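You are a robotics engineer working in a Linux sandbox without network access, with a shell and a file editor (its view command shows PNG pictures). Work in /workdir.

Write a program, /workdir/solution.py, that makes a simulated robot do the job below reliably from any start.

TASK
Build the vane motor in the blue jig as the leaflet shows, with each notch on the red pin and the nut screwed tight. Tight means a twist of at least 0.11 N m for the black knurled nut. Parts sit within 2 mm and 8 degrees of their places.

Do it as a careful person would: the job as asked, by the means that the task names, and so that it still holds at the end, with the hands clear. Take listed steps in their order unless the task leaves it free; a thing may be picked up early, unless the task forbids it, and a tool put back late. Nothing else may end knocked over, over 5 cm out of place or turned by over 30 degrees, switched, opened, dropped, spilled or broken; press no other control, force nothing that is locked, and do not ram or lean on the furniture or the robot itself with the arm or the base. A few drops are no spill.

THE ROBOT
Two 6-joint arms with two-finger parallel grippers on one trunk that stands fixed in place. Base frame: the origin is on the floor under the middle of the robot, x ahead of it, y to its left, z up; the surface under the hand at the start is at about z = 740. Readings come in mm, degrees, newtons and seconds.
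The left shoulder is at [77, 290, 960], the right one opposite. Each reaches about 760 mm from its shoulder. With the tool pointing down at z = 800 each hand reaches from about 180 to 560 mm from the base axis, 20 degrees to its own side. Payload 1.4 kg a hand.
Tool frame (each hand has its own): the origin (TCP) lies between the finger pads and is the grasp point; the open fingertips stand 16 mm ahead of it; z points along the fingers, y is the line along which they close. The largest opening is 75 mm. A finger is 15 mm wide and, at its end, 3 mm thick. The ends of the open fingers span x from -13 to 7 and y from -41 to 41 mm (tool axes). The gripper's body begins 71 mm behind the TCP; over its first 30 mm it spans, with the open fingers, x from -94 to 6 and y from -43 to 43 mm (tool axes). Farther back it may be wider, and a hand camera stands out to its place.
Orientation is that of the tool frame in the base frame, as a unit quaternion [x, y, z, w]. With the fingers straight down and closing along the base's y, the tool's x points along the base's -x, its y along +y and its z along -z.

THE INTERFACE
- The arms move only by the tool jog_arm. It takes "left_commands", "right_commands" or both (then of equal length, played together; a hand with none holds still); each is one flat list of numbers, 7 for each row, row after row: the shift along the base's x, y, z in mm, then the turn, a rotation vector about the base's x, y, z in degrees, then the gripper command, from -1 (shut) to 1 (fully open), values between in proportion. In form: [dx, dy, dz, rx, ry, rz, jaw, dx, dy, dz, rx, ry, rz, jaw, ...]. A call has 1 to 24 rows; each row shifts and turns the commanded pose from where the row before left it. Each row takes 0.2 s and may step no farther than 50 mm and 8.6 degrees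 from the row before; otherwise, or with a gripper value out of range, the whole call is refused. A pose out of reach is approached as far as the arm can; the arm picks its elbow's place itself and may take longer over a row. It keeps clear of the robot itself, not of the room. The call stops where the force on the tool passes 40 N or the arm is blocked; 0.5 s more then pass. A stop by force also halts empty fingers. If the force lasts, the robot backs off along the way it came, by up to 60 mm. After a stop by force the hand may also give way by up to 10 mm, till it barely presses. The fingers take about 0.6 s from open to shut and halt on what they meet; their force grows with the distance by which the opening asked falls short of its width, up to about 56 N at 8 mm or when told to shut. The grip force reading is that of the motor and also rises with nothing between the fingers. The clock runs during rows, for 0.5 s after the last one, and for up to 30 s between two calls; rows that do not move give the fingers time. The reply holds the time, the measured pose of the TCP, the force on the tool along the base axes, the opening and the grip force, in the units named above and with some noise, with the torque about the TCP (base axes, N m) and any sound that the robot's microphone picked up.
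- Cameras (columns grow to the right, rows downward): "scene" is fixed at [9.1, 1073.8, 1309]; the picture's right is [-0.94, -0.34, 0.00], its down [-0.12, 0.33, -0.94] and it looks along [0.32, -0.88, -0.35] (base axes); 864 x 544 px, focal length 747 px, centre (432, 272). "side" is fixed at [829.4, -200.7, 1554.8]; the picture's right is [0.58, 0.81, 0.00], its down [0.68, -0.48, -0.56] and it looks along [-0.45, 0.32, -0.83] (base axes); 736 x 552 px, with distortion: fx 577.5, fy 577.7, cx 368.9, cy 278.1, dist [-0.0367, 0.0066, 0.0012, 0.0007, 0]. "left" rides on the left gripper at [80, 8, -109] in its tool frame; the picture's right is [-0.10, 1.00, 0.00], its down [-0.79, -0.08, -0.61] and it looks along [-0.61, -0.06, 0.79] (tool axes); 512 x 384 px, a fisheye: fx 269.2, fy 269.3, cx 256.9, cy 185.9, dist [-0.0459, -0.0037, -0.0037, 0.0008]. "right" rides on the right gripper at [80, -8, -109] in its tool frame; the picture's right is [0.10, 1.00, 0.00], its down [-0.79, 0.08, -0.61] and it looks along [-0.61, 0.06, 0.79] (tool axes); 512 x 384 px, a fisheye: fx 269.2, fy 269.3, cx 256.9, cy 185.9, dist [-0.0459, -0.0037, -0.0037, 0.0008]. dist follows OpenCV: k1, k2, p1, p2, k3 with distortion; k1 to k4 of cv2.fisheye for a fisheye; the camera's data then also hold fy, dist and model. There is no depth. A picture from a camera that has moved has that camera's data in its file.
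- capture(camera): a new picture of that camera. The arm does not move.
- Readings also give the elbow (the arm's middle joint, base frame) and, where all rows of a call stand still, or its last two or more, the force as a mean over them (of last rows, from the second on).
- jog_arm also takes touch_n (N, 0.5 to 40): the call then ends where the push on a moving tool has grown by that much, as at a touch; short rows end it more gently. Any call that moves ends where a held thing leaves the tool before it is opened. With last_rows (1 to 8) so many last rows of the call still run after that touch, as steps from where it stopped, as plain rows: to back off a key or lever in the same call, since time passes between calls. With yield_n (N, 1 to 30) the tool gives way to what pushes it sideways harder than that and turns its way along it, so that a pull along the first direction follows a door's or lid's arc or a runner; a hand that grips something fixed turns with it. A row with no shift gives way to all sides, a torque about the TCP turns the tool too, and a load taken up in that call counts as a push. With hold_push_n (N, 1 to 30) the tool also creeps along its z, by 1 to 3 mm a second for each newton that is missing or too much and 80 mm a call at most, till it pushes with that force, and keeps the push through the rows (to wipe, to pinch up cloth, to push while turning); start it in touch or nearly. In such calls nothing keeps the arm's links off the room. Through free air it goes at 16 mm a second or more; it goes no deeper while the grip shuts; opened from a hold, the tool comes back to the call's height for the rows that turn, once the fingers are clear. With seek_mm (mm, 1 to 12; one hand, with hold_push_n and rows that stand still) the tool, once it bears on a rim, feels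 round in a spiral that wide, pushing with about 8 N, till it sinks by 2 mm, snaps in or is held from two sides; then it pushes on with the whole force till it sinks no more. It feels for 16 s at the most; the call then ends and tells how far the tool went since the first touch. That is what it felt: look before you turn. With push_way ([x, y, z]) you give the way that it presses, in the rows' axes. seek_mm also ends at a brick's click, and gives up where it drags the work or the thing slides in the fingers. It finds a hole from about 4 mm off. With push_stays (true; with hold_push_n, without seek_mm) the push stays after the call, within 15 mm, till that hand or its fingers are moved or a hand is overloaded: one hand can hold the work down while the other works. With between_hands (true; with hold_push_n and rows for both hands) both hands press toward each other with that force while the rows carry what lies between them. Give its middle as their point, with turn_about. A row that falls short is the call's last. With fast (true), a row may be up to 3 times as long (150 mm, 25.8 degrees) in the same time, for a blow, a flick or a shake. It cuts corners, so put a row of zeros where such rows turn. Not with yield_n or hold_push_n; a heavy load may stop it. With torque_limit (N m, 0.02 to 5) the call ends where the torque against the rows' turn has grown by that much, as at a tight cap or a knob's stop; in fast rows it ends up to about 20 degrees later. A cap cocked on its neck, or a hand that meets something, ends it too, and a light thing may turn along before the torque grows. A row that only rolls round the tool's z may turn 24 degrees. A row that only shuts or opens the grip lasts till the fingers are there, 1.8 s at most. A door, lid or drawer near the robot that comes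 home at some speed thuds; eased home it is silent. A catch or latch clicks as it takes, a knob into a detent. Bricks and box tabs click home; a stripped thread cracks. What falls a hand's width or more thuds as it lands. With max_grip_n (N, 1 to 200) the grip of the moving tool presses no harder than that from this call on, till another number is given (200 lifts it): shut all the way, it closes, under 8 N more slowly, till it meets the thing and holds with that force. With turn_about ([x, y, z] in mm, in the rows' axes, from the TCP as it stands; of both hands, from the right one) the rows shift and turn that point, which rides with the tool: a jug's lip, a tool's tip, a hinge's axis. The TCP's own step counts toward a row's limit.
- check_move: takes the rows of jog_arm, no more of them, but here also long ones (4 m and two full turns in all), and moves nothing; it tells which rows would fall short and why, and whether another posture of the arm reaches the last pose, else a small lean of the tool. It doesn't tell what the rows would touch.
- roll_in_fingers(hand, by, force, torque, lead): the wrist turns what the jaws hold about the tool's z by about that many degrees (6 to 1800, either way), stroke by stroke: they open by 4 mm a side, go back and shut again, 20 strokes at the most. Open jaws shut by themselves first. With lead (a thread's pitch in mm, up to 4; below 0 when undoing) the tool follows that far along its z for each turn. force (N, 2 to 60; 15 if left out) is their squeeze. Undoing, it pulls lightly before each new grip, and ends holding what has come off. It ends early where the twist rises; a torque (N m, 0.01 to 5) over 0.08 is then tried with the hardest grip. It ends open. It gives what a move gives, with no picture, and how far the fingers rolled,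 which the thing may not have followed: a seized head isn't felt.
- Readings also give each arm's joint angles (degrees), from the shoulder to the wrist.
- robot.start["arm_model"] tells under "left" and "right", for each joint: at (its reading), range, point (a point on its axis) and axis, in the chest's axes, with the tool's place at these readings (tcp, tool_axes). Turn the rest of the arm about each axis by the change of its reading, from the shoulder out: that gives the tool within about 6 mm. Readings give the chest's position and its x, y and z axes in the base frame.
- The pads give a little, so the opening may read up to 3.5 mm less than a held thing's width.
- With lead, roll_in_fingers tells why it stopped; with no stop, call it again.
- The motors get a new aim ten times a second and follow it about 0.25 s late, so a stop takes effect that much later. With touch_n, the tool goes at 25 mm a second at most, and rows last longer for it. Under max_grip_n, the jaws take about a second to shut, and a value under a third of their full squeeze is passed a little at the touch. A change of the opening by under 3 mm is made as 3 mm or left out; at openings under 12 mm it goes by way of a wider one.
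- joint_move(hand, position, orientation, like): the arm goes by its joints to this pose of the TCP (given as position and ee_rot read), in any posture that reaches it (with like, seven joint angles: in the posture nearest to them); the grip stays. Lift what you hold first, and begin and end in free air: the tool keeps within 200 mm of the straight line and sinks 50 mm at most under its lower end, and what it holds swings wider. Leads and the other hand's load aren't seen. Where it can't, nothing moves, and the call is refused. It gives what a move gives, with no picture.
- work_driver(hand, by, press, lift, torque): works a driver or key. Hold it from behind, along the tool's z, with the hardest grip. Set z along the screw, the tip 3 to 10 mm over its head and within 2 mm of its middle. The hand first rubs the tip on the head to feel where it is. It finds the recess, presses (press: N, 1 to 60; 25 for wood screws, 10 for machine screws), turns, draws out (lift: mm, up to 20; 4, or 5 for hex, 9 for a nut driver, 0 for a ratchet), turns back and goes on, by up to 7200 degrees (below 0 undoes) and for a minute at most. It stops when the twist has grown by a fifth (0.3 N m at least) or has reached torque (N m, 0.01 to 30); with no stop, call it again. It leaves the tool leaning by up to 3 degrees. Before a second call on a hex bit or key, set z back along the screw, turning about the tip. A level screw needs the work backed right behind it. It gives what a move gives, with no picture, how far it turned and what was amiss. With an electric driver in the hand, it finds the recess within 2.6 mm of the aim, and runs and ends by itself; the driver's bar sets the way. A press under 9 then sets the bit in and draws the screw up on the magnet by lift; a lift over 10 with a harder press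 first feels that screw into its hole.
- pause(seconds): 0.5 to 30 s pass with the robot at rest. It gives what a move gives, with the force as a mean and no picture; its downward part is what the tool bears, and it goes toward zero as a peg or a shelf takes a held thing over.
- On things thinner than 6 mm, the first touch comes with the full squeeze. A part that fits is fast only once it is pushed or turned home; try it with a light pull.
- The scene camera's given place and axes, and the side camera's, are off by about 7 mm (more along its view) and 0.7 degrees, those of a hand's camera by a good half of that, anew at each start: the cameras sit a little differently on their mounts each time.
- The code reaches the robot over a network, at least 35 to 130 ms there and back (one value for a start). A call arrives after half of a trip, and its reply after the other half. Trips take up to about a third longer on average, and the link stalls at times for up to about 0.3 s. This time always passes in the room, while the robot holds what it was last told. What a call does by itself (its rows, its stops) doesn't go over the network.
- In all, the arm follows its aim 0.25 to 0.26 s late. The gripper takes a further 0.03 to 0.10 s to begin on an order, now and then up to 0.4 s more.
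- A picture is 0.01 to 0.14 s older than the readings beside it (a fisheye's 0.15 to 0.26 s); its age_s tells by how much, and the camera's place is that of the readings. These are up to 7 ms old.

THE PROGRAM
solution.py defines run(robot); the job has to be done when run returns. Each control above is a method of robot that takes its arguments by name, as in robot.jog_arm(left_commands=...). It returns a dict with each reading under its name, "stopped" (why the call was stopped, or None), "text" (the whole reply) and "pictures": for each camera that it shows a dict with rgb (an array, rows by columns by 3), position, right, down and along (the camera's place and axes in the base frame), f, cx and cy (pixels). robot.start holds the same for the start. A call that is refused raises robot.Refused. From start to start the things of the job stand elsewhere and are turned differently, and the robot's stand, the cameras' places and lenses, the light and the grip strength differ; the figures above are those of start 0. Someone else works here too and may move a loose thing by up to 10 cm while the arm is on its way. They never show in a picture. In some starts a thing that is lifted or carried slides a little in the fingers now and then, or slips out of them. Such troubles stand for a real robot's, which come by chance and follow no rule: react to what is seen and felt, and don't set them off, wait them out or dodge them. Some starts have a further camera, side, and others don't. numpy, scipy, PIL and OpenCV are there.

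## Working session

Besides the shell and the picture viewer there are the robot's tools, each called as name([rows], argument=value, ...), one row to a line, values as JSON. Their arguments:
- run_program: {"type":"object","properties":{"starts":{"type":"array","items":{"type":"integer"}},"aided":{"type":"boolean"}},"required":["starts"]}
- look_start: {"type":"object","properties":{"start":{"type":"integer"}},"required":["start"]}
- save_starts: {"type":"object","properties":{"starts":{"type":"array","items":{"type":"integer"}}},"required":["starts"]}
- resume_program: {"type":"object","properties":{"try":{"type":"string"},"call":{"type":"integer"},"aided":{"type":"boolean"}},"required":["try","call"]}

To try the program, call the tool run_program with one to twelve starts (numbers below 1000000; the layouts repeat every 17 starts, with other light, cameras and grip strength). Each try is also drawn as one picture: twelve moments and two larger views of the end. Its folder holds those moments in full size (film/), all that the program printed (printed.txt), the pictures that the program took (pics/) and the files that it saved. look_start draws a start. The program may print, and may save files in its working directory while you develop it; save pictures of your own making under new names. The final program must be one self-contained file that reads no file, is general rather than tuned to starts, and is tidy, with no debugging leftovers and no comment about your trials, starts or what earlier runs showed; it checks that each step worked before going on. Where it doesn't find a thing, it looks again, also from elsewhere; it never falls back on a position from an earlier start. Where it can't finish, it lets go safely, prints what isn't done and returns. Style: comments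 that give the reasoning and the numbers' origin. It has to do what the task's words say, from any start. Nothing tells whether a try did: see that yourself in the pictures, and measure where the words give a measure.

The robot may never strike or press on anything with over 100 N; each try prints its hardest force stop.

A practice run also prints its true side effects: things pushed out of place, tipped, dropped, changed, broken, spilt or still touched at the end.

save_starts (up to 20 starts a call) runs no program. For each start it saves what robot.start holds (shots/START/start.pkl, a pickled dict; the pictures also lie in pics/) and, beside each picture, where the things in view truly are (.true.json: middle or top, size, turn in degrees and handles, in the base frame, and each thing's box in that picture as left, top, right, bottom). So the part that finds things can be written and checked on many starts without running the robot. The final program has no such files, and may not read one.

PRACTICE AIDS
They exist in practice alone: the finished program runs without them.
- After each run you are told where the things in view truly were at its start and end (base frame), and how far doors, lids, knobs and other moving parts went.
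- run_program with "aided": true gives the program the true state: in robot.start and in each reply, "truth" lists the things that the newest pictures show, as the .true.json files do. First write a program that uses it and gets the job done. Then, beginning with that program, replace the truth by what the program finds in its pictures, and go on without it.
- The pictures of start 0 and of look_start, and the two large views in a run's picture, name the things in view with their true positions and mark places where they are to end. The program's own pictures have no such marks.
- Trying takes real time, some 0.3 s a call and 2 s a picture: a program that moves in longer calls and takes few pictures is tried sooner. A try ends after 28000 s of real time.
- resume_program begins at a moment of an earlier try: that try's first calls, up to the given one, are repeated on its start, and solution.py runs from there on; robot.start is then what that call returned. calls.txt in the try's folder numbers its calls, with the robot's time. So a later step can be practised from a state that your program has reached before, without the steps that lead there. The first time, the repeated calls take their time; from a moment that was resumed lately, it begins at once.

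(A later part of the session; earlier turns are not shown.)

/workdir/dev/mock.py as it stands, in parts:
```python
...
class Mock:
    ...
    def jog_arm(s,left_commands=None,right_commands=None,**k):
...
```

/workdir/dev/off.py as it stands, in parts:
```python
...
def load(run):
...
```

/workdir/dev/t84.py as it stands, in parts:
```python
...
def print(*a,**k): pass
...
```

run_program(starts=[346,350], aided=true)

```text
start 346: the program ran to its end; ended at 1053 s after 549 calls; force stops 0; side effects: none; picture: runs/064_start346/film.png
truly, at the start (base frame, mm): ball bearing middle [396.0, -180.0, 744.0], turned -59.0 degrees; bronze end plate middle [478.0, 164.0, 745.0], turned -105.0 degrees; ball bearing middle [591.0, 11.0, 744.0], turned -156.0 degrees; bronze end plate middle [591.0, 98.0, 745.0], turned 57.0 degrees; dark motor cylinder middle [308.0, 115.0, 752.0], turned 87.0 degrees; slotted rotor middle [486.0, -214.0, 778.0], turned -144.0 degrees; fibre vane middle [458.0, -73.0, 755.0], turned -96.0 degrees; fibre vane middle [424.0, -69.0, 755.0], turned -96.0 degrees; fibre vane middle [390.0, -65.0, 755.0], turned -96.0 degrees; fibre vane middle [357.0, -62.0, 755.0], turned -96.0 degrees; black knurled nut middle [422.0, 96.0, 748.0], turned 16.0 degrees; nylon parts holder middle [436.0, -71.0, 756.0], turned 84.0 degrees; fine P400 sanding disc middle [590.0, 323.0, 761.0], turned 115.0 degrees
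truly, at the end (base frame, mm): ball bearing middle [500.0, 50.0, 765.0], turned -119.0 degrees; bronze end plate middle [500.0, 50.0, 769.0], turned -90.0 degrees; ball bearing middle [500.0, 50.0, 807.0], turned 92.0 degrees; bronze end plate middle [500.0, 50.0, 803.0], turned -88.0 degrees; dark motor cylinder middle [501.0, 50.0, 786.0], turned -90.0 degrees; slotted rotor middle [500.0, 50.0, 786.0], turned -4.0 degrees; fibre vane middle [485.0, 51.0, 785.0], turned 176.0 degrees; fibre vane middle [515.0, 49.0, 785.0], turned -4.0 degrees; fibre vane middle [499.0, 35.0, 785.0], turned -94.0 degrees; fibre vane middle [501.0, 65.0, 785.0], turned 85.0 degrees; black knurled nut middle [500.0, 50.0, 819.0], turned 151.0 degrees; yellow-taped bundle middle [185.0, -530.0, 758.0], turned -179.0 degrees; red-taped bundle middle [115.0, -530.0, 758.0], turned -180.0 degrees; blue tray middle [420.0, 522.0, 771.0], turned -90.0 degrees; blue-taped bundle middle [45.0, -530.0, 758.0], turned 179.0 degrees; fine P400 sanding disc middle [590.0, 323.0, 761.0], turned 115.0 degrees
calls 549 cpu 199

start 350: the program ran to its end; ended at 1164 s after 640 calls; force stops 0; side effects: none; picture: runs/064_start350/film.png
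truly, at the start (base frame, mm): ball bearing middle [366.0, -233.0, 744.0], turned 49.0 degrees; bronze end plate middle [357.0, 114.0, 745.0], turned -83.0 degrees; ball bearing middle [585.0, -80.0, 744.0], turned -138.0 degrees; bronze end plate middle [562.0, 148.0, 745.0], turned 40.0 degrees; dark motor cylinder middle [421.0, -5.0, 752.0], turned -96.0 degrees; slotted rotor middle [561.0, -187.0, 778.0], turned -176.0 degrees; fibre vane middle [442.0, -122.0, 755.0], turned -81.0 degrees; fibre vane middle [408.0, -127.0, 755.0], turned -81.0 degrees; fibre vane middle [375.0, -133.0, 755.0], turned -81.0 degrees; fibre vane middle [341.0, -138.0, 755.0], turned -81.0 degrees; black knurled nut middle [312.0, -35.0, 748.0], turned -88.0 degrees; nylon parts holder middle [420.0, -125.0, 756.0], turned 99.0 degrees; blue tray middle [420.0, 472.0, 771.0], turned -90.0 degrees; wooden bar holder middle [603.0, 472.0, 768.0], turned -90.0 degrees; fine P400 sanding disc middle [590.0, 273.0, 761.0], turned 115.0 degrees; leaflet middle [732.0, -59.0, 873.0], turned -90.0 degrees
truly, at the end (base frame, mm): ball bearing middle [500.0, 0.0, 765.0], turned -97.0 degrees; bronze end plate middle [500.0, -1.0, 769.0], turned -89.0 degrees; ball bearing middle [500.0, 0.0, 807.0], turned -155.0 degrees; bronze end plate middle [500.0, -1.0, 803.0], turned -88.0 degrees; dark motor cylinder middle [500.0, 0.0, 786.0], turned -89.0 degrees; slotted rotor middle [500.0, 0.0, 786.0], turned -88.0 degrees; fibre vane middle [499.0, 15.0, 785.0], turned -87.0 degrees; fibre vane middle [501.0, -15.0, 785.0], turned 92.0 degrees; fibre vane middle [485.0, -1.0, 785.0], turned 2.0 degrees; fibre vane middle [517.0, 1.0, 785.0], turned 2.0 degrees; black knurled nut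 middle [500.0, 0.0, 819.0], turned 34.0 degrees; blue tray middle [420.0, 472.0, 771.0], turned -90.0 degrees; yellow-taped bundle middle [185.0, -580.0, 758.0], turned -179.0 degrees; red-taped bundle middle [115.0, -580.0, 758.0], turned -180.0 degrees; nylon parts holder middle [420.0, -126.0, 756.0], turned 99.0 degrees; blue-taped bundle middle [45.0, -580.0, 758.0], turned 179.0 degrees
calls 640 cpu 170
```

```bash
cd /workdir; n=$(grep -n '^==' runs/064_start346/trace.txt | head -1 | cut -d: -f1); sed -n "$n,+34p" runs/064_start346/trace.txt | cut -c1-190; grep -n '^!!\|^==' runs/064_start346/trace.txt | cut -c1-150; python3 dev/t103.py 064; grep -n '^!!\|^== vane\|true\|placed [0-9]* [0-9]* ' runs/064_start350/trace.txt | cut -c1-170
```

```text
== bearing call 40 left (30, 3.5)  cost 3.1 at [ 392. -172.] to [491.  60. 761.] yaws [-30, -89]
   drift 0.4 48
   check holder 332 0.96 [-1.8 -6.   3.  -0.3  0.2  0.1] z 743.0 notch 0.91
   check bearing 221 0.94 [-1.5 -4.3  1.5 -0.1 -0.1  0. ] z 741.5 notch 0.94
   check bearing 86 0.92 [-1.1 -0.2  0.1 -0.1  0.  -0. ] z 741.5 notch 0.86
   felt 210 0.83 [-2.7  1.7  1.1  0.1  0.2 -0. ] level 742.6 [-2.6, 5.5, 6.3]
   at [-0.8  1.  -0. ] [ 0.2  0.1 -0.1]
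   gripped 26.7 52.5
   held 170 0.5 [-0.6  0.3 -0.4  0.3  0.3 -0.3] total [-0.3  0.3  0.5  0.4  0.2 -0.3]  0.5
   held 169 0.89 [-1.5 -0.  -0.9  0.1  0.5 -0.1] total [-1.2 -0.   0.   0.2  0.4 -0.1] anew 0.84
   held 169 0.87 [-0.   0.   0.  -0.   0.1  0. ] total [-1.2 -0.   0.1  0.2  0.5 -0.1]  0.87
   jig 622 0.92 [ 0.2  0.1 -0.8  0.  -0.1  0. ] tilt 0.08
   held 169 0.82 [-0.  -0.   0.  -0.1 -0.1  0.1] total [-1.2 -0.1  0.   0.1  0.3 -0.1]  0.82
   jig 533 0.89 [-0.2  0.1  0.4 -0.1  0.1  0.1] tilt 0.02
  over 3 [-0.7 -0.3  6.2  0.   0.1 -0. ] [0. 0.]  
  peck [-0.5 -0.9  0.1 -0.2  0.3 -0. ] [-3.0, 1.2, 3.3]
   held 168 0.72 [-0.   0.   0.  -0.1 -0.8  0.1] total [-1.2 -0.   0.   0.1 -0.3 -0. ]  0.71
   jig 513 0.91 [-0.5 -0.3 -0.2  0.   0.   0. ] tilt 0.04
   jig 664 0.87 [ 0.2  0.2  1.6  0.2  0.1 -0.2] tilt 0.23
  placed 68 0.82 [-0.4 -0.2 -0.3  0.7 -0.2 -0. ] [([500.0, 50.0, 765.0], -118.0, 0)]
== lower plate call 64 left (0, 1.0)  cost 0.1 at [466. 173.] to [491.  60. 764.] yaws [58, 73]
   notch 0.0 0.45 before -0.1
   check lower plate 149 0.88 [ 0.3  2.1 -0.2  0.  -0.   0.1] z 739.8 notch 0.57
   notch 0.0 0.45 before -0.4
   check lower plate 195 0.9 [ 0.1 -0.1 -0.2  0.2  0.   0.4] z 739.6 notch 0.7
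   at [-0.8  0.2 -1. ] [ 0.1 -0.1 -0.2]
   gripped 57.3 52.1
   held 158 0.86 [ 1.1 -0.1  0.1 -0.3 -0.8  0.2] total [ 0.5 -0.1 -0.3 -0.3 -0.7  0.1]  0.86
   notch 0.0 0.54 before 0.0
   held 161 0.87 [ 0.2  0.  -0.3 -0.1  0.4 -0.1] total [ 0.7 -0.1 -0.6 -0.4 -0.3 -0.1]  0.87
   jig 488 0.95 [-1.  -3.3  0.5 -0.   0.2  0. ] tilt 0.17
   held 160 0.85 [ 0.1  0.  -0.2 -0.1  0.3  0. ] total [ 0.6 -0.  -0.6 -0.4 -0.4  0.1]  0.85
   jig 459 0.92 [-0.3 -0.1 -0.  -0.  -0.  -0.1] tilt 0.17
  over 43 [ 0.5 -1.1 49.8 -0.4 -0.1  0.1] [0. 0.]  
  peck [ 1.   0.8 38.7  0.6 -0.1  0. ] [-3.4, 1.7, 0.0]
45:== bearing call 40 left (30, 3.5)  cost 3.1 at [ 392. -172.] to [491.  60. 761.] yaws [-30, -89]
65:== lower plate call 64 left (0, 1.0)  cost 0.1 at [466. 173.] to [491.  60. 764.] yaws [58, 73]
88:== rotor call 86 right (0, 1.0)  cost 3.2 at [ 483. -204.] to [352.  16. 740.] yaws [37, 0]
96:== rotor call 99 left (0, 1.0)  cost 0.1 at [353.  17.] to [491.  60. 748.] yaws [-18, 73]
100:!! the rotor is not where it was
110:== rotor off its foot call 109 left (0, 1) endwise cost 9.2 at [366.  74.] to [280. -20. 740.] yaws [-90, -45]
117:== rotor off its foot call 112 left (-30, -1.5)  cost 6.9 at [362.  76.] to [372.  28. 778.] yaws [-95, 0]
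131:== rotor call 125 left (0, 1.0)  cost 0.1 at [359.  26.] to [491.  60. 748.] yaws [-17, 73]
150:== cylinder call 144 left (0, 1.0)  cost 0.1 at [296. 121.] to [491.  60. 774.] yaws [-105, 79]
169:== vane call 166 left (8, 6)  cost 2.2 at [383. -58.] to [491.  46. 774.] yaws [-95, -89]
185:!! adrift 192 [ 3.5 -2.8 12.5 -0.9 -1.4  0. ] [ 35.  64.  32.  73.  84. -53.]
186:!! adrift 194 [ -1.1   0.6 -14.5   0.6   0.7  -0.1] [ 35.  66.  37.  69.  84. -53.]
202:== vane call 215 left (16, 6)  cost 2.8 at [416. -64.] to [506.  60. 774.] yaws [-96, 1]
230:== vane call 246 right (30, -5)  cost 4.4 at [450. -67.] to [476.  60. 774.] yaws [84, 1]
253:== vane call 269 left (-8, 3)  cost 4.6 at [350. -52.] to [490.  75. 774.] yaws [-95, 91]
254:!! adrift 271 [ 9.  -8.7  0.6 -3.  -1.9  0.5] [ 58.  66.  32.  81.  95. -36.]
286:== upper plate call 309 left (24, 3.0)  cost 5.4 at [582. 112.] to [352.  16. 740.] yaws [-43, -42]
297:== upper plate call 325 left (0, 1.0)  cost 0.1 at [350.  17.] to [491.  60. 798.] yaws [-132, 79]
318:== bearing call 344 left (30, 3.5)  cost 3.4 at [585.  23.] to [491.  60. 803.] yaws [-54, 37]
333:!! the fingers shut without the bearing
337:== bearing call 383 left (30, 3.5)  cost 3.9 at [582.  26.] to [491.  60. 803.] yaws [12, -107]
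338:!! adrift 384 [ -7.5   2.7 -15.6   0.8   1.9  -0. ] [ 33.  66.  35.  52. 110.  41.]
341:== bearing call 388 left (30, 3.5)  cost 4.4 at [589.  22.] to [491.  60. 803.] yaws [6, -107]
364:== nut call 422 left (0, 1.0)  cost 0.1 at [411. 103.] to [491.  60. 819.] yaws [78, -143]
382:== spanner call 444 left (8, 1.6666666666666665) cost 0 sweep 200
064_start346 0: 14 14 15 | 90: 14 15 15 | 180: 14 14 15 | 270: 15 15 15
064_start350 0: 17 17 17 | 90: 14 14 15 | 180: 14 15 15 | 270: 14 15 15
[(14, 6), (15, 1), (17, 1)]
[(14, 3), (15, 4), (17, 1)]
[(15, 7), (17, 1)]
86:!! the bearing sits askew in the fingers
120:!! STOP call 122 stopped in row 10 (left hand): the held thing left the tool; the comma []
122:!! the left arm fell short: stopped in row 10 (left hand): the held thing left the tool; the commanded pose is now the measured one
148:!! adrift 139 [ 5.1  0.8 19.2 -0.9 -1.7  0.1] [ 26.  63.  37.  77.  81. 106.]
221:== vane call 231 right (-8, 3)  cost 2.0 at [ 410. -123.] to [505. -15. 774.] yaws [99, -90]
238:  true [-0.9  0.1 10.5  0.1  0.5 -0.7] 10 r 13.8 [([500.0, 0.0, 786.0], 0), ([500.0, -14.0, 796.0], 1)]
241:  true [-1.  -0.   8.8  0.5  0.5 -0.1] 10 r 13.7 [([500.0, 0.0, 786.0], 0), ([500.0, -14.0, 794.0], 1)]
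244:  placed 12 48 [0. 0. 0. 0. 0. 0.] [([500.0, -14.0, 785.0], 88.0, 0)]
245:== vane call 256 left (24, -5)  cost 4.3 at [ 379. -130.] to [490.  -0. 774.] yaws [-81, 0]
262:  true [-0.3 -0.4 17.1  0.5 -0.4 -0.2] 17 r 14.4 [([500.0, 0.0, 786.0], 0), ([486.0, 0.0, 803.0], 1)]
265:  true [-0.4 -0.3 17.   0.4 -0.4 -0.1] 17 r 14.3 [([500.0, 0.0, 786.0], 0), ([486.0, 0.0, 802.0], 1)]
268:  placed 15 53 [0. 0. 0. 0. 0. 0.] [([500.0, -14.0, 785.0], 88.0, 0), ([486.0, 0.0, 786.0], -1.0, 0)]
269:== vane call 280 left (24, 6)  cost 5.7 at [ 345. -141.] to [520.  -1. 774.] yaws [-81, -2]
288:  true [-0.1 -0.5  9.8 -0.1 -0.4 -0.1] 13 r 14.8 [([500.0, 0.0, 786.0], 0), ([516.0, 0.0, 796.0], 0)]
291:  true [ 1.5 -0.4  9.1  0.  -0.8  0.3] 13 r 13.2 [([500.0, 0.0, 786.0], 0), ([514.0, 0.0, 796.0], 0)]
294:  placed 0 0 [0. 0. 0. 0. 0. 0.] [([500.0, -14.0, 785.0], 88.0, 0), ([486.0, 0.0, 785.0], -1.0, 0), ([517.0, 0.0, 785.0], 1.0, 0)]
297:  placed 15 31 [0. 0. 0. 0. 0. 0.] [([500.0, -14.0, 785.0], 88.0, 0), ([486.0, 0.0, 785.0], -1.0, 0), ([517.0, 0.0, 785.0], 1.0, 0)]
298:== vane call 314 left (30, -3)  cost 5.7 at [ 446. -126.] to [505.  14. 774.] yaws [-81, -91]
348:  true [ 1.5  0.2 13.5  0.6 -0.3  0.1] 17 r 16.2 [([500.0, 0.0, 786.0], 0), ([500.0, 14.0, 798.0], 1)]
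351:  true [ 1.1 -0.2 14.7  0.8  0.   0.1] 17 r 15.8 [([500.0, 0.0, 786.0], 0), ([500.0, 14.0, 799.0], 1)]
354:  true [ 1.1 -0.2 15.1  1.   0.2  0.2] 17 r 15.8 [([500.0, 0.0, 786.0], 0), ([500.0, 14.0, 800.0], 1)]
357:  true [ 1.1 -0.3 15.9  1.2  0.3  0.1] 17 r 15.8 [([500.0, 0.0, 786.0], 0), ([500.0, 14.0, 801.0], 1)]
360:  true [ 1.  -0.2 15.3  1.1  0.3  0.3] 17 r 15.7 [([500.0, 0.0, 786.0], 0), ([500.0, 14.0, 800.0], 2)]
363:  placed 12 29 [0. 0. 0. 0. 0. 0.] [([500.0, 14.0, 785.0], -91.0, 0), ([500.0, -15.0, 785.0], 89.0, 0), ([486.0, 0.0, 785.0], 0.0, 0), ([517.0, 0.0, 785.0], 1.0, 0)]
473:!! bias 559 [-0.1 -0.8  1.1 -0.4  0.1 -0. ]
```

```bash
cd /workdir && sed -n 269,297p runs/064_start350/trace.txt | cut -c1-170; python3 - <<'EOF'
import pickle,numpy as np
np.set_printoptions(suppress=True,linewidth=200,precision=2)
s,log,notes=pickle.load(open('runs/064_start350/log.pkl','rb'))
for i in range(296,312):
    n,k,r=log[i]
    if n=='capture': print(i+1,n); continue
    rows=np.reshape(k.get('left_commands',[0]*7),(-1,7))
    print(i+1,n,{a:b for a,b in k.items() if 'commands' not in a},'sum',rows[:,:6].sum(0),'jaw',rows[-1,6].round(2),len(rows),'|',r['left_position'],r['left_joint angles'],r['left_grip_width'],r['left_finger_force'],r['left_ft_force'],[(t['centre'],t['tilt']) for t in r.get('truth') or [] if 'vane' in t['name'] and t['centre'][0]>508 and t['centre'][2]>780])
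EOF
```

```text
== vane call 280 left (24, 6)  cost 5.7 at [ 345. -141.] to [520.  -1. 774.] yaws [-81, -2]
   check holder 476 0.98 [-0.6  0.3 -0.3  0.   0.1 -0.2] z 743.0 notch 0.91
   check holder 461 0.97 [-0.4 -1.5  0.4 -0.3 -0.   0. ] z 743.4 notch 0.9
   at [-1.4  0.8  0.6] [ 0.1 -0.1  0. ]
   at [-0.8 -0.4  0.7] [-0.2  0.4 -0. ]
   gripped 2.7 52.5
   check holder 434 0.97 [ 0.5  0.7 -0.  -0.3  0.1  0. ] z 743.4 notch 0.9
   drift 0.4 45
   jig 425 0.92 [ 0.9  1.4  1.  -0.2  0.1  0.2] tilt 0.25
   rotor 175 0.81 [-0.   0.  -0.1  0.   0.   0.6]
   jig 428 0.89 [-0.   0.2 -0.   0.1 -0.1  0.1] tilt 0.14
   rotor 172 0.82 [ 0.1  0.  -0.1  0.  -0.   0.1]
  over 23.3 [-2.   0.9 33.5  0.2  0.2 -0.2] [0. 0.]  
  peck [ 0.6  0.1 20.2 -0.4 -1.1 -0.1] [-6.6, 4.1, 0.0]
  lower [ 0.9  0.8 11.4 -0.1 -0.6 -0.1] [6.2, -5.1, 0.2]
   jig 532 0.91 [-0.6 -1.2  0.5 -0.  -0.  -0.2] tilt 0.16
   rotor 139 0.84 [-0.   0.  -0.   0.  -0.  -0.2]
   jig 529 0.92 [-0.3 -0.9 -0.1 -0.  -0.  -0. ] tilt 0.2
   rotor 141 0.91 [ 0. -0. -0.  0. -0. -0.]
  true [-0.1 -0.5  9.8 -0.1 -0.4 -0.1] 13 r 14.8 [([500.0, 0.0, 786.0], 0), ([516.0, 0.0, 796.0], 0)]
   jig 548 0.91 [-0.1  0.7 -0.8  0.   0.2  0. ] tilt 0.2
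   rotor 123 0.9 [-0.4  0.  -0.1  0.  -0.  -0.3]
  true [ 1.5 -0.4  9.1  0.  -0.8  0.3] 13 r 13.2 [([500.0, 0.0, 786.0], 0), ([514.0, 0.0, 796.0], 0)]
   jig 479 0.9 [ 0.4  0.2  0.4 -0.1 -0.  -0.1] tilt 0.24
   rotor 174 0.83 [-0.1 -0.  -0.1  0.  -0.   0.4]
  placed 0 0 [0. 0. 0. 0. 0. 0.] [([500.0, -14.0, 785.0], 88.0, 0), ([486.0, 0.0, 785.0], -1.0, 0), ([517.0, 0.0, 785.0], 1.0, 0)]
   jig 444 0.95 [ 0.4  0.1 -2.3  0.2 -0.2  0.1] tilt 0.12
   rotor 98 0.9 [ 0.  -0.5  0.2  0.   0.  -0.1]
  placed 15 31 [0. 0. 0. 0. 0. 0.] [([500.0, -14.0, 785.0], 88.0, 0), ([486.0, 0.0, 785.0], -1.0, 0), ([517.0, 0.0, 785.0], 1.0, 0)]
297 jog_arm {} sum [ -4.53  -0.34 -21.1    1.2    2.23  -0.54] jaw -1.0 7 | [517.0, 3.3, 829.3] [34.1, 61.5, 0.0, 45.8, 54.4, 101.8, 33.0] 2.7 53.0 [-6.6, 4.1, 0.0] [([516.0, 0.0, 807.0], 1)]
298 jog_arm {} sum [ 2.85 -2.31 10.51 -1.1  -2.51  0.1 ] jaw -1.0 4 | [516.4, 2.8, 820.5] [34.2, 60.9, 0.0, 49.1, 51.2, 101.8, 33.1] 2.7 53.7 [6.2, -5.1, 0.2] [([516.0, 0.0, 797.0], 0)]
299 capture
300 pause {'seconds': 0.5} sum [0 0 0 0 0 0] jaw 0 1 | [516.3, 2.8, 820.6] [34.2, 60.9, 0.0, 49.1, 51.2, 101.8, 33.1] 2.7 53.1 [6.1, -5.3, -0.1] [([515.0, 0.0, 797.0], 0)]
301 capture
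302 jog_arm {} sum [-1.02 -1.46 -3.47  0.14 -0.01 -0.95] jaw -1.0 4 | [516.4, 1.9, 819.3] [34.3, 60.6, 0.0, 50.0, 50.2, 101.8, 32.7] 2.7 53.4 [5.1, -3.6, -0.1] [([516.0, 0.0, 796.0], 0)]
303 capture
304 jog_arm {} sum [ -3.39   1.   -13.89   0.16   2.09   0.44] jaw -1.0 7 | [514.8, 2.5, 817.8] [34.2, 60.7, 0.0, 50.0, 50.6, 101.5, 33.0] 2.7 52.9 [-3.3, 2.5, 0.5] [([514.0, 0.0, 796.0], 0)]
305 capture
306 jog_arm {'max_grip_n': 2} sum [ 1.75 -0.12  5.3  -0.26 -0.54  0.11] jaw -1.0 4 | [515.4, 2.9, 818.6] [34.1, 60.8, 0.0, 49.7, 50.8, 101.5, 33.0] 3.6 5.7 [-2.8, 2.5, -0.4] [([514.0, 0.0, 796.0], 0)]
307 jog_arm {} sum [ 0.62  0.38  0.77 -0.   -0.01  0.03] jaw -0.68 4 | [515.8, 2.4, 820.7] [34.2, 60.8, 0.0, 49.2, 51.2, 101.5, 33.0] 11.7 0.0 [-8.3, 5.3, -0.8] [([517.0, 0.0, 785.0], 0)]
308 jog_arm {} sum [ 1.77 -1.47 34.56 -0.39 -0.6  -0.02] jaw -0.68 6 | [514.2, 3.4, 840.6] [34.2, 60.6, 0.0, 44.8, 56.4, 101.5, 33.0] 11.7 0.1 [-0.7, 0.2, -2.5] [([517.0, 0.0, 785.0], 0)]
309 jog_arm {} sum [ -2.82   1.81 -12.31   0.73   1.05  -0.03] jaw 1.0 4 | [514.1, 3.6, 839.7] [34.2, 60.6, 0.0, 45.2, 56.1, 101.5, 32.9] 75.0 0.2 [0.0, 0.2, -0.2] [([517.0, 0.0, 785.0], 0)]
310 capture
311 pause {'seconds': 0.5} sum [0 0 0 0 0 0] jaw 0 1 | [514.1, 3.6, 839.7] [34.2, 60.5, 0.0, 45.2, 56.1, 101.5, 32.9] 75.0 0.0 [0.2, -0.6, -0.9] [([517.0, 0.0, 785.0], 0)]
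312 capture
```

```bash
cd /workdir && cat > dev/rel2.py <<'EOF'
"""rel2.py RUN CALL CODE: solution.py that runs CODE; A, B, C = rows of the three calls after CALL"""
import sys,pickle,numpy as np,os
run,call,var=sys.argv[1],int(sys.argv[2]),sys.argv[3]
f=f'/tmp/rows_{run}_{call}.pkl'
if not os.path.exists(f):
    s,log,notes=pickle.load(open(f'/workdir/runs/{run}/log.pkl','rb')); pickle.dump([k for n,k,r in log[call:call+3]],open(f,'wb'))
K=pickle.load(open(f,'rb')); key=[x for x in K[0] if 'commands' in x][0]; rows=[np.reshape(k[key],(-1,7)).tolist() for k in K]
open('/workdir/solution.py','w').write(f'''
import numpy as np
A,B,C={rows!r}; KEY={key!r}; VAR={var!r}; H=KEY.split('_')[0]
def run(robot):
    def go(rows,**k):
        r=robot.jog_arm(**{{KEY:np.ravel(rows).tolist()}},**k)
        print(r[H+'_position'],r[H+'_grip_width'],r[H+'_finger_force'],[(t['centre'],t['yaw'],t['tilt']) for t in r.get('truth') or [] if 'vane' in t['name'] and t['centre'][2]>770 and np.hypot(t['centre'][0]-r[H+'_position'][0],t['centre'][1]-r[H+'_position'][1])<14],r['stopped'])
    still=lambda jaw,n=2:[[0,0,0,0,0,0,jaw]]*n
    exec(VAR)
''')
EOF
python3 dev/rel2.py 064_start350 305 "go(A,max_grip_n=2); go(B)"
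```

```text
(no output)
```

resume_program(try="064_start350", call=305, aided=true)

```text
start 350: the program ran to its end; ended at 545 s after 2 calls; force stops 0; side effects: none; picture: runs/065_start350/film.png
truly, at the start (base frame, mm): ball bearing middle [366.0, -233.0, 744.0], turned 49.0 degrees; bronze end plate middle [357.0, 114.0, 745.0], turned -83.0 degrees; ball bearing middle [585.0, -80.0, 744.0], turned -138.0 degrees; bronze end plate middle [562.0, 148.0, 745.0], turned 40.0 degrees; dark motor cylinder middle [421.0, -5.0, 752.0], turned -96.0 degrees; slotted rotor middle [561.0, -187.0, 778.0], turned -176.0 degrees; fibre vane middle [442.0, -122.0, 755.0], turned -81.0 degrees; fibre vane middle [408.0, -127.0, 755.0], turned -81.0 degrees; fibre vane middle [375.0, -133.0, 755.0], turned -81.0 degrees; fibre vane middle [341.0, -138.0, 755.0], turned -81.0 degrees; black knurled nut middle [312.0, -35.0, 748.0], turned -88.0 degrees; nylon parts holder middle [420.0, -125.0, 756.0], turned 99.0 degrees; blue tray middle [420.0, 472.0, 771.0], turned -90.0 degrees; wooden bar holder middle [603.0, 472.0, 768.0], turned -90.0 degrees; fine P400 sanding disc middle [590.0, 273.0, 761.0], turned 115.0 degrees; leaflet middle [732.0, -59.0, 873.0], turned -90.0 degrees
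truly, at the end (base frame, mm): ball bearing middle [500.0, 0.0, 765.0], turned -97.0 degrees; bronze end plate middle [500.0, 0.0, 769.0], turned -90.0 degrees; ball bearing middle [585.0, -80.0, 744.0], turned -138.0 degrees; bronze end plate middle [562.0, 148.0, 745.0], turned 40.0 degrees; dark motor cylinder middle [500.0, 0.0, 786.0], turned -90.0 degrees; slotted rotor middle [500.0, 0.0, 786.0], turned -91.0 degrees; fibre vane middle [441.0, -122.0, 755.0], turned -81.0 degrees; fibre vane middle [500.0, -14.0, 785.0], turned 88.0 degrees; fibre vane middle [486.0, 0.0, 785.0], turned -1.0 degrees; fibre vane middle [517.0, 0.0, 785.0], turned 2.0 degrees; black knurled nut middle [312.0, -35.0, 748.0], turned -88.0 degrees; nylon parts holder middle [420.0, -126.0, 756.0], turned 99.0 degrees; leaflet middle [732.0, -59.0, 873.0], turned -90.0 degrees; fine P400 sanding disc middle [590.0, 273.0, 761.0], turned 115.0 degrees; yellow-taped bundle middle [185.0, -580.0, 758.0], turned -179.0 degrees; red-taped bundle middle [115.0, -580.0, 758.0], turned -180.0 degrees
[515.3, 3.1, 818.8] 3.6 5.8 [([514.0, 0.0, 796.0], -1.0, 0)] None
[516.1, 2.4, 820.5] 11.7 0.1 [([517.0, 0.0, 785.0], 2.0, 0)] None
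```

```bash
cd /workdir && ls && cat dev/rel2.py && diff -r src src_bak22 && echo same
```

```text
build.py
crops.py
dev
final_v1.py
final_v2.py
lay.py
mont.py
old
pics
runs
shots
solution.py
src
src_bak10
src_bak11
src_bak12
src_bak13
src_bak14
src_bak15
src_bak16
src_bak17
src_bak18
src_bak19
src_bak20
src_bak21
src_bak22
src_bak6
src_bak7
src_bak8
src_bak9
start0
"""rel2.py RUN CALL CODE: solution.py that runs CODE; A, B, C = rows of the three calls after CALL"""
import sys,pickle,numpy as np,os
run,call,var=sys.argv[1],int(sys.argv[2]),sys.argv[3]
f=f'/tmp/rows_{run}_{call}.pkl'
if not os.path.exists(f):
    s,log,notes=pickle.load(open(f'/workdir/runs/{run}/log.pkl','rb')); pickle.dump([k for n,k,r in log[call:call+3]],open(f,'wb'))
K=pickle.load(open(f,'rb')); key=[x for x in K[0] if 'commands' in x][0]; rows=[np.reshape(k[key],(-1,7)).tolist() for k in K]
open('/workdir/solution.py','w').write(f'''
import numpy as np
A,B,C={rows!r}; KEY={key!r}; VAR={var!r}; H=KEY.split('_')[0]
def run(robot):
    def go(rows,**k):
        r=robot.jog_arm(**{{KEY:np.ravel(rows).tolist()}},**k)
        print(r[H+'_position'],r[H+'_grip_width'],r[H+'_finger_force'],[(t['centre'],t['yaw'],t['tilt']) for t in r.get('truth') or [] if 'vane' in t['name'] and t['centre'][2]>770 and np.hypot(t['centre'][0]-r[H+'_position'][0],t['centre'][1]-r[H+'_position'][1])<14],r['stopped'])
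    still=lambda jaw,n=2:[[0,0,0,0,0,0,jaw]]*n
    exec(VAR)
''')
same
```

```bash
cd /workdir && cp final_v2.py solution.py && wc -l solution.py && grep -n "def grip" -A32 src/*.py | head -90 && grep -n "def sink" -A75 src/*.py
```

```text
2191 solution.py
src/c_arm.py:321:    def grip(self, opening):
src/c_arm.py-322-        """Queues taking the strain off the joints, so that nothing jumps, and then moving the fingers."""
src/c_arm.py-323-        self.queue([self.resting(self.joints)] * 2)
src/c_arm.py-324-        self.set_jaw(opening)
src/c_arm.py-325-        self.queue([self.aim] * 2)
src/c_arm.py-326-
src/c_arm.py-327-    def capture(self):
src/c_arm.py-328-        return Picture(self, self.robot.capture(camera=self.hand)['pictures'][self.hand])
src/c_arm.py-329-
src/c_arm.py-330-    def look(self):
src/c_arm.py-331-        """A picture taken at rest. A stretched arm creeps on for a while, and its pictures lag by degrees."""
src/c_arm.py-332-        picture = self.capture()
src/c_arm.py-333-        for _ in range(4 if np.degrees(self.joints[ELBOW]) < 50 else 0):
src/c_arm.py-334-            if self.order(self.robot.pause, seconds=0.5):
src/c_arm.py-335-                self.regain()
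src/c_arm.py-336-            earlier, picture = picture, self.capture()
src/c_arm.py-337-            if (drift := picture.drift(earlier)) > 0.3: print('   drift', round(drift, 1), round(np.degrees(self.joints[ELBOW])))  # DEBUG
src/c_arm.py-338-            if picture.drift(earlier) < 0.5:
src/c_arm.py-339-                break
src/c_arm.py-340-        return picture
src/c_arm.py-341-
src/c_arm.py-342-
src/g_job.py:254:    def sink(self):
src/g_job.py-255-        """Takes a vane on down its slot as far as the fingers have room, and taps it against the inner end.
src/g_job.py-256-
src/g_job.py-257-        Nothing else guides it that way: the shoulder's arc carries it up to 3 mm as it goes down, and
src/g_job.py-258-        so may a long fall, or a hard squeeze that is suddenly let off. The end lies 0.5 mm from its
src/g_job.py-259-        place; aiming 2 mm inward makes up for the picture's error, and presses with less than 1 N.
src/g_job.py-260-        """
src/g_job.py-261-        arm, obstacles = self.arm, self.bench.obstacles(self.thing)
src/g_job.py-262-
src/g_job.py-263-        def room(rise):
src/g_job.py-264-            points = carry(self.held @ inverse(raised(self.way.seat.frame, rise)), obstacles)
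src/g_job.py-265-            return min(Fingers(opening).clearance(points) for opening in (self.part.width, self.part.ajar))
src/g_job.py-266-
src/g_job.py-267-        rise, inward = self.seat.aim, -np.sign(self.place[:2, 0] @ self.place[:2, 3])
src/g_job.py-268-        while room(rise - 1) > 2.5:
src/g_job.py-269-            rise -= 1
src/g_job.py-270-        arm.line(self.target(rise), 40, False)
src/g_job.py-271-        for attempt in range(5):
src/g_job.py-272-            self.see()
src/g_job.py-273-            miss = self.miss()
src/g_job.py-274-            print('  true', report(miss), rise, 'r', round(14.7 - miss[0] * inward, 1), [(t['centre'], t['tilt']) for t in LOG.log[-1][2].get('truth', []) if 'vane' in t['name'] and t['centre'][2] > 788 or 'rotor' in t['name']])  # DEBUG
src/g_job.py-275-            if miss[2] > self.seat.loose + 1.5:
src/g_job.py-276-                raise Trouble('the vane has come out of its slot')
src/g_job.py-277-            if attempt == 4 or attempt > 0 and miss[0] * inward > 0.7 - 0.4 * attempt:
src/g_job.py-278-                break
src/g_job.py-279-            arm.peck(self.target(min(miss[2], rise + 1), (2 * inward, 0)), self.held[:3, 3], 0, False, free=False)
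src/g_job.py-280-        arm.grip(0)
src/g_job.py-281-        arm.play(max_grip_n=2)
src/g_job.py-282-
src/g_job.py-283-    def set_down(self, seat):
src/g_job.py-284-        """Stands the thing on the bench, going down until it no longer follows."""
src/g_job.py-285-        self.place = inverse(self.jig) @ seat.frame
src/g_job.py-286-        self.arm.travel(self.target(12), 35)  # of all things the rotor hangs lowest
src/g_job.py-287-        self.arm.touch_down(self.target(0))
src/g_job.py-288-        print('  set down', report(gap(self.jig @ self.place, self.arm.tool() @ self.held)), self.arm.reply[self.arm.hand + '_ft_force'], np.degrees(self.arm.joints).round())  # DEBUG
src/g_job.py-289-        self.let_go(self.part.wide)
src/g_job.py-290-        self.thing.frame[2, 3] = TABLE  # however it sat in the fingers
src/g_job.py-291-
src/g_job.py-292-    def put_aside(self):
src/g_job.py-293-        """Stands the thing at the free place that this grip reaches best."""
src/g_job.py-294-        grips, obstacles = self.way.grips, self.bench.obstacles(self.thing)
src/g_job.py-295-        tables = [(grips.taking(Thing(self.shape, stop), obstacles)[self.way.grip[0]], stop)
src/g_job.py-296-                  for stop in self.bench.stops(self.thing)]
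src/g_job.py-297-        costs, stop = min(tables, key=lambda pair: pair[0].min())
src/g_job.py-298-        self.set_down(Seat(stop @ upright(0, 0, 0, (costs.argmin() - self.way.grip[1]) * grips.step)))
src/g_job.py-299-
src/g_job.py-300-    def let_go(self, opening):
src/g_job.py-301-        """Opens the fingers and draws them straight up, clear of the thing."""
src/g_job.py-302-        arm = self.arm
src/g_job.py-303-        self.thing.frame = arm.tool() @ self.held
src/g_job.py-304-        self.bench.update(self.thing, self.thing.frame)
src/g_job.py-305-        arm.load = 0
src/g_job.py-306-        arm.grip(opening)
src/g_job.py-307-        arm.play()  # the fingers may begin half a second late, and a moving hand would fling the thing
src/g_job.py-308-        arm.line(raised(arm.tool(), max(25, self.shape.high[2] - self.part.tips + 10)), 60)
src/g_job.py-309-        arm.grip(75)
src/g_job.py-310-        arm.play()
src/g_job.py-311-
src/g_job.py-312-    def lies_home(self, picture):
src/g_job.py-313-        """Whether a picture shows the part in its seat. If it shows it higher up, that place is kept."""
src/g_job.py-314-        home, blockers = self.jig @ self.place, [Thing(JIG, self.jig), *self.bench.stack(self.jig)]
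src/g_job.py-315-        if self.shape is VANE:  # its edges are lost in the slot's, but its red top is plain
src/g_job.py-316-            top = carry(home, [[x, y, 23.6] for x in range(-4, 5, 2) for y in (-1, 0, 1)])
src/g_job.py-317-            top = top[picture.shows(top) & picture.in_view(top, blockers)]
src/g_job.py-318-            print('  placed', len(top), len(top) and round(np.median(picture.redness(top))), report(np.zeros(6)), [(t['centre'], t['yaw'], t['tilt']) for t in LOG.log[-1][2].get('truth', []) if 'vane' in t['name'] and t['centre'][2] > 770])  # DEBUG
src/g_job.py-319-            LOG.notes.append(('placed', len(LOG.log), 'vane'))  # DEBUG
src/g_job.py-320-            return len(top) > 7 and np.median(picture.redness(top)) > 11
src/g_job.py-321-        fit = best_fit(self.shape, [raised(home, rise) for rise in (0, 2, 4, 7)], picture,
src/g_job.py-322-                       spread([0.7, 0.7, 1.5], [2, 2, 4]), blockers=blockers)
src/g_job.py-323-        print('  placed', fit.count, round(fit.support, 2), report(gap(home, fit.frame)), [(t['centre'], t['yaw'], t['tilt']) for t in LOG.log[-1][2].get('truth', []) if t['name'].split()[-1] in self.shape.name and t['centre'][2] > 760])  # DEBUG
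src/g_job.py-324-        LOG.notes.append(('placed', len(LOG.log), self.shape.name, inverse(picture.camera) @ fit.frame))  # DEBUG
src/g_job.py-325-        if fit.support < 0.5:
src/g_job.py-326-            return False
src/g_job.py-327-        if self.shape is NUT:  # the bearing has much its outline; only the nut is a third as bright as the plate
src/g_job.py-328-            top, plate = (picture.colours(carry(fit.frame, hoop(*circle)))[:, 0] for circle in ((9, 16), (24, -11)))
src/g_job.py-329-            if np.median(top) > 0.42 * np.percentile(plate, 75):
```

```bash
cd /workdir; wc -l src/*.py
```

```text
   375 src/a_geometry.py
   219 src/b_vision.py
   342 src/c_arm.py
   181 src/d_bench.py
   170 src/e_plan.py
   340 src/f_survey.py
   612 src/g_job.py
  2239 total
```

```bash
cd /workdir && python3 dev/rel2.py 064_start350 305 "print(A,B,C); go(A,max_grip_n=2); go(still(-0.68)); go(C)"
```

```text
(no output)
```

resume_program(try="064_start350", call=305, aided=true)

```text
start 350: the program ran to its end; ended at 547 s after 3 calls; force stops 0; side effects: none; picture: runs/066_start350/film.png
truly, at the start (base frame, mm): ball bearing middle [366.0, -233.0, 744.0], turned 49.0 degrees; bronze end plate middle [357.0, 114.0, 745.0], turned -83.0 degrees; ball bearing middle [585.0, -80.0, 744.0], turned -138.0 degrees; bronze end plate middle [562.0, 148.0, 745.0], turned 40.0 degrees; dark motor cylinder middle [421.0, -5.0, 752.0], turned -96.0 degrees; slotted rotor middle [561.0, -187.0, 778.0], turned -176.0 degrees; fibre vane middle [442.0, -122.0, 755.0], turned -81.0 degrees; fibre vane middle [408.0, -127.0, 755.0], turned -81.0 degrees; fibre vane middle [375.0, -133.0, 755.0], turned -81.0 degrees; fibre vane middle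 [341.0, -138.0, 755.0], turned -81.0 degrees; black knurled nut middle [312.0, -35.0, 748.0], turned -88.0 degrees; nylon parts holder middle [420.0, -125.0, 756.0], turned 99.0 degrees; blue tray middle [420.0, 472.0, 771.0], turned -90.0 degrees; wooden bar holder middle [603.0, 472.0, 768.0], turned -90.0 degrees; fine P400 sanding disc middle [590.0, 273.0, 761.0], turned 115.0 degrees; leaflet middle [732.0, -59.0, 873.0], turned -90.0 degrees
truly, at the end (base frame, mm): bronze end plate middle [500.0, 0.0, 769.0], turned -90.0 degrees; ball bearing middle [585.0, -80.0, 744.0], turned -138.0 degrees; bronze end plate middle [562.0, 148.0, 745.0], turned 40.0 degrees; dark motor cylinder middle [500.0, 0.0, 786.0], turned -90.0 degrees; slotted rotor middle [500.0, 0.0, 786.0], turned -91.0 degrees; fibre vane middle [441.0, -122.0, 755.0], turned -81.0 degrees; fibre vane middle [500.0, -14.0, 785.0], turned 88.0 degrees; fibre vane middle [486.0, 0.0, 785.0], turned -1.0 degrees; black knurled nut middle [312.0, -35.0, 748.0], turned -88.0 degrees; nylon parts holder middle [420.0, -126.0, 756.0], turned 99.0 degrees; leaflet middle [732.0, -59.0, 873.0], turned -90.0 degrees; fine P400 sanding disc middle [590.0, 273.0, 761.0], turned 115.0 degrees; yellow-taped bundle middle [185.0, -580.0, 758.0], turned -179.0 degrees; red-taped bundle middle [115.0, -580.0, 758.0], turned -180.0 degrees; medium P240 sanding disc middle [735.0, 269.0, 761.0], turned 95.0 degrees; blue-taped bundle middle [45.0, -580.0, 758.0], turned 179.0 degrees
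[[1.745840535, -0.123558479, 5.299407091, -0.2576679440203762, -0.5447990967397648, 0.11393620990009402, -1.0], [0.0, 0.0, 0.0, 0.0, 0.0, 0.0, -1.0], [0.0, 0.0, 0.0, 0.0, 0.0, 0.0, -1.0], [0.0, 0.0, 0.0, 0.0, 0.0, 0.0, -1.0]] [[0.622272106, 0.381344643, 0.765401615, -0.002057491442314786, -0.005954062815440489, 0.03485783552328708, -1.0], [0.0, 0.0, 0.0, 0.0, 0.0, 0.0, -1.0], [0.0, 0.0, 0.0, 0.0, 0.0, 0.0, -0.6799999999999999], [0.0, 0.0, 0.0, 0.0, 0.0, 0.0, -0.6799999999999999]] [[2.492880398, -1.964294941, 11.38379236, -0.5107708468080476, -0.7719273589556369, -0.01688581106763903, -0.6799999999999999], [-0.131278329, 0.089042576, 9.273413833, 0.004627264449256041, 0.006799805816833098, -2.26891286871806e-05, -0.6799999999999999], [-0.330299456, 0.223937441, 9.267981473, 0.06414726612303621, 0.09463263152856194, -6.8754935415698785e-06, -0.6799999999999999], [-0.262339744, 0.177856041, 4.632983614, 0.04779052428342099, 0.07050956136750743, 8.021409131831525e-07, -0.6799999999999999], [0.0, 0.0, 0.0, 0.0, 0.0, 0.0, -0.6799999999999999], [0.0, 0.0, 0.0, 0.0, 0.0, 0.0, -0.6799999999999999]]
[516.0, 2.5, 820.1] 3.6 5.2 [([515.0, 0.0, 798.0], -1.0, 0)] None
[515.6, 2.0, 820.2] 11.7 0.0 [([515.0, 0.0, 785.0], -1.0, 0)] None
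[513.3, 2.8, 840.1] 11.7 0.0 [([515.0, 0.0, 785.0], -1.0, 0)] None
```

```bash
cd /workdir && python3 dev/rel2.py 064_start350 305 "go(A,max_grip_n=2); go(B)"
```

```text
(no output)
```

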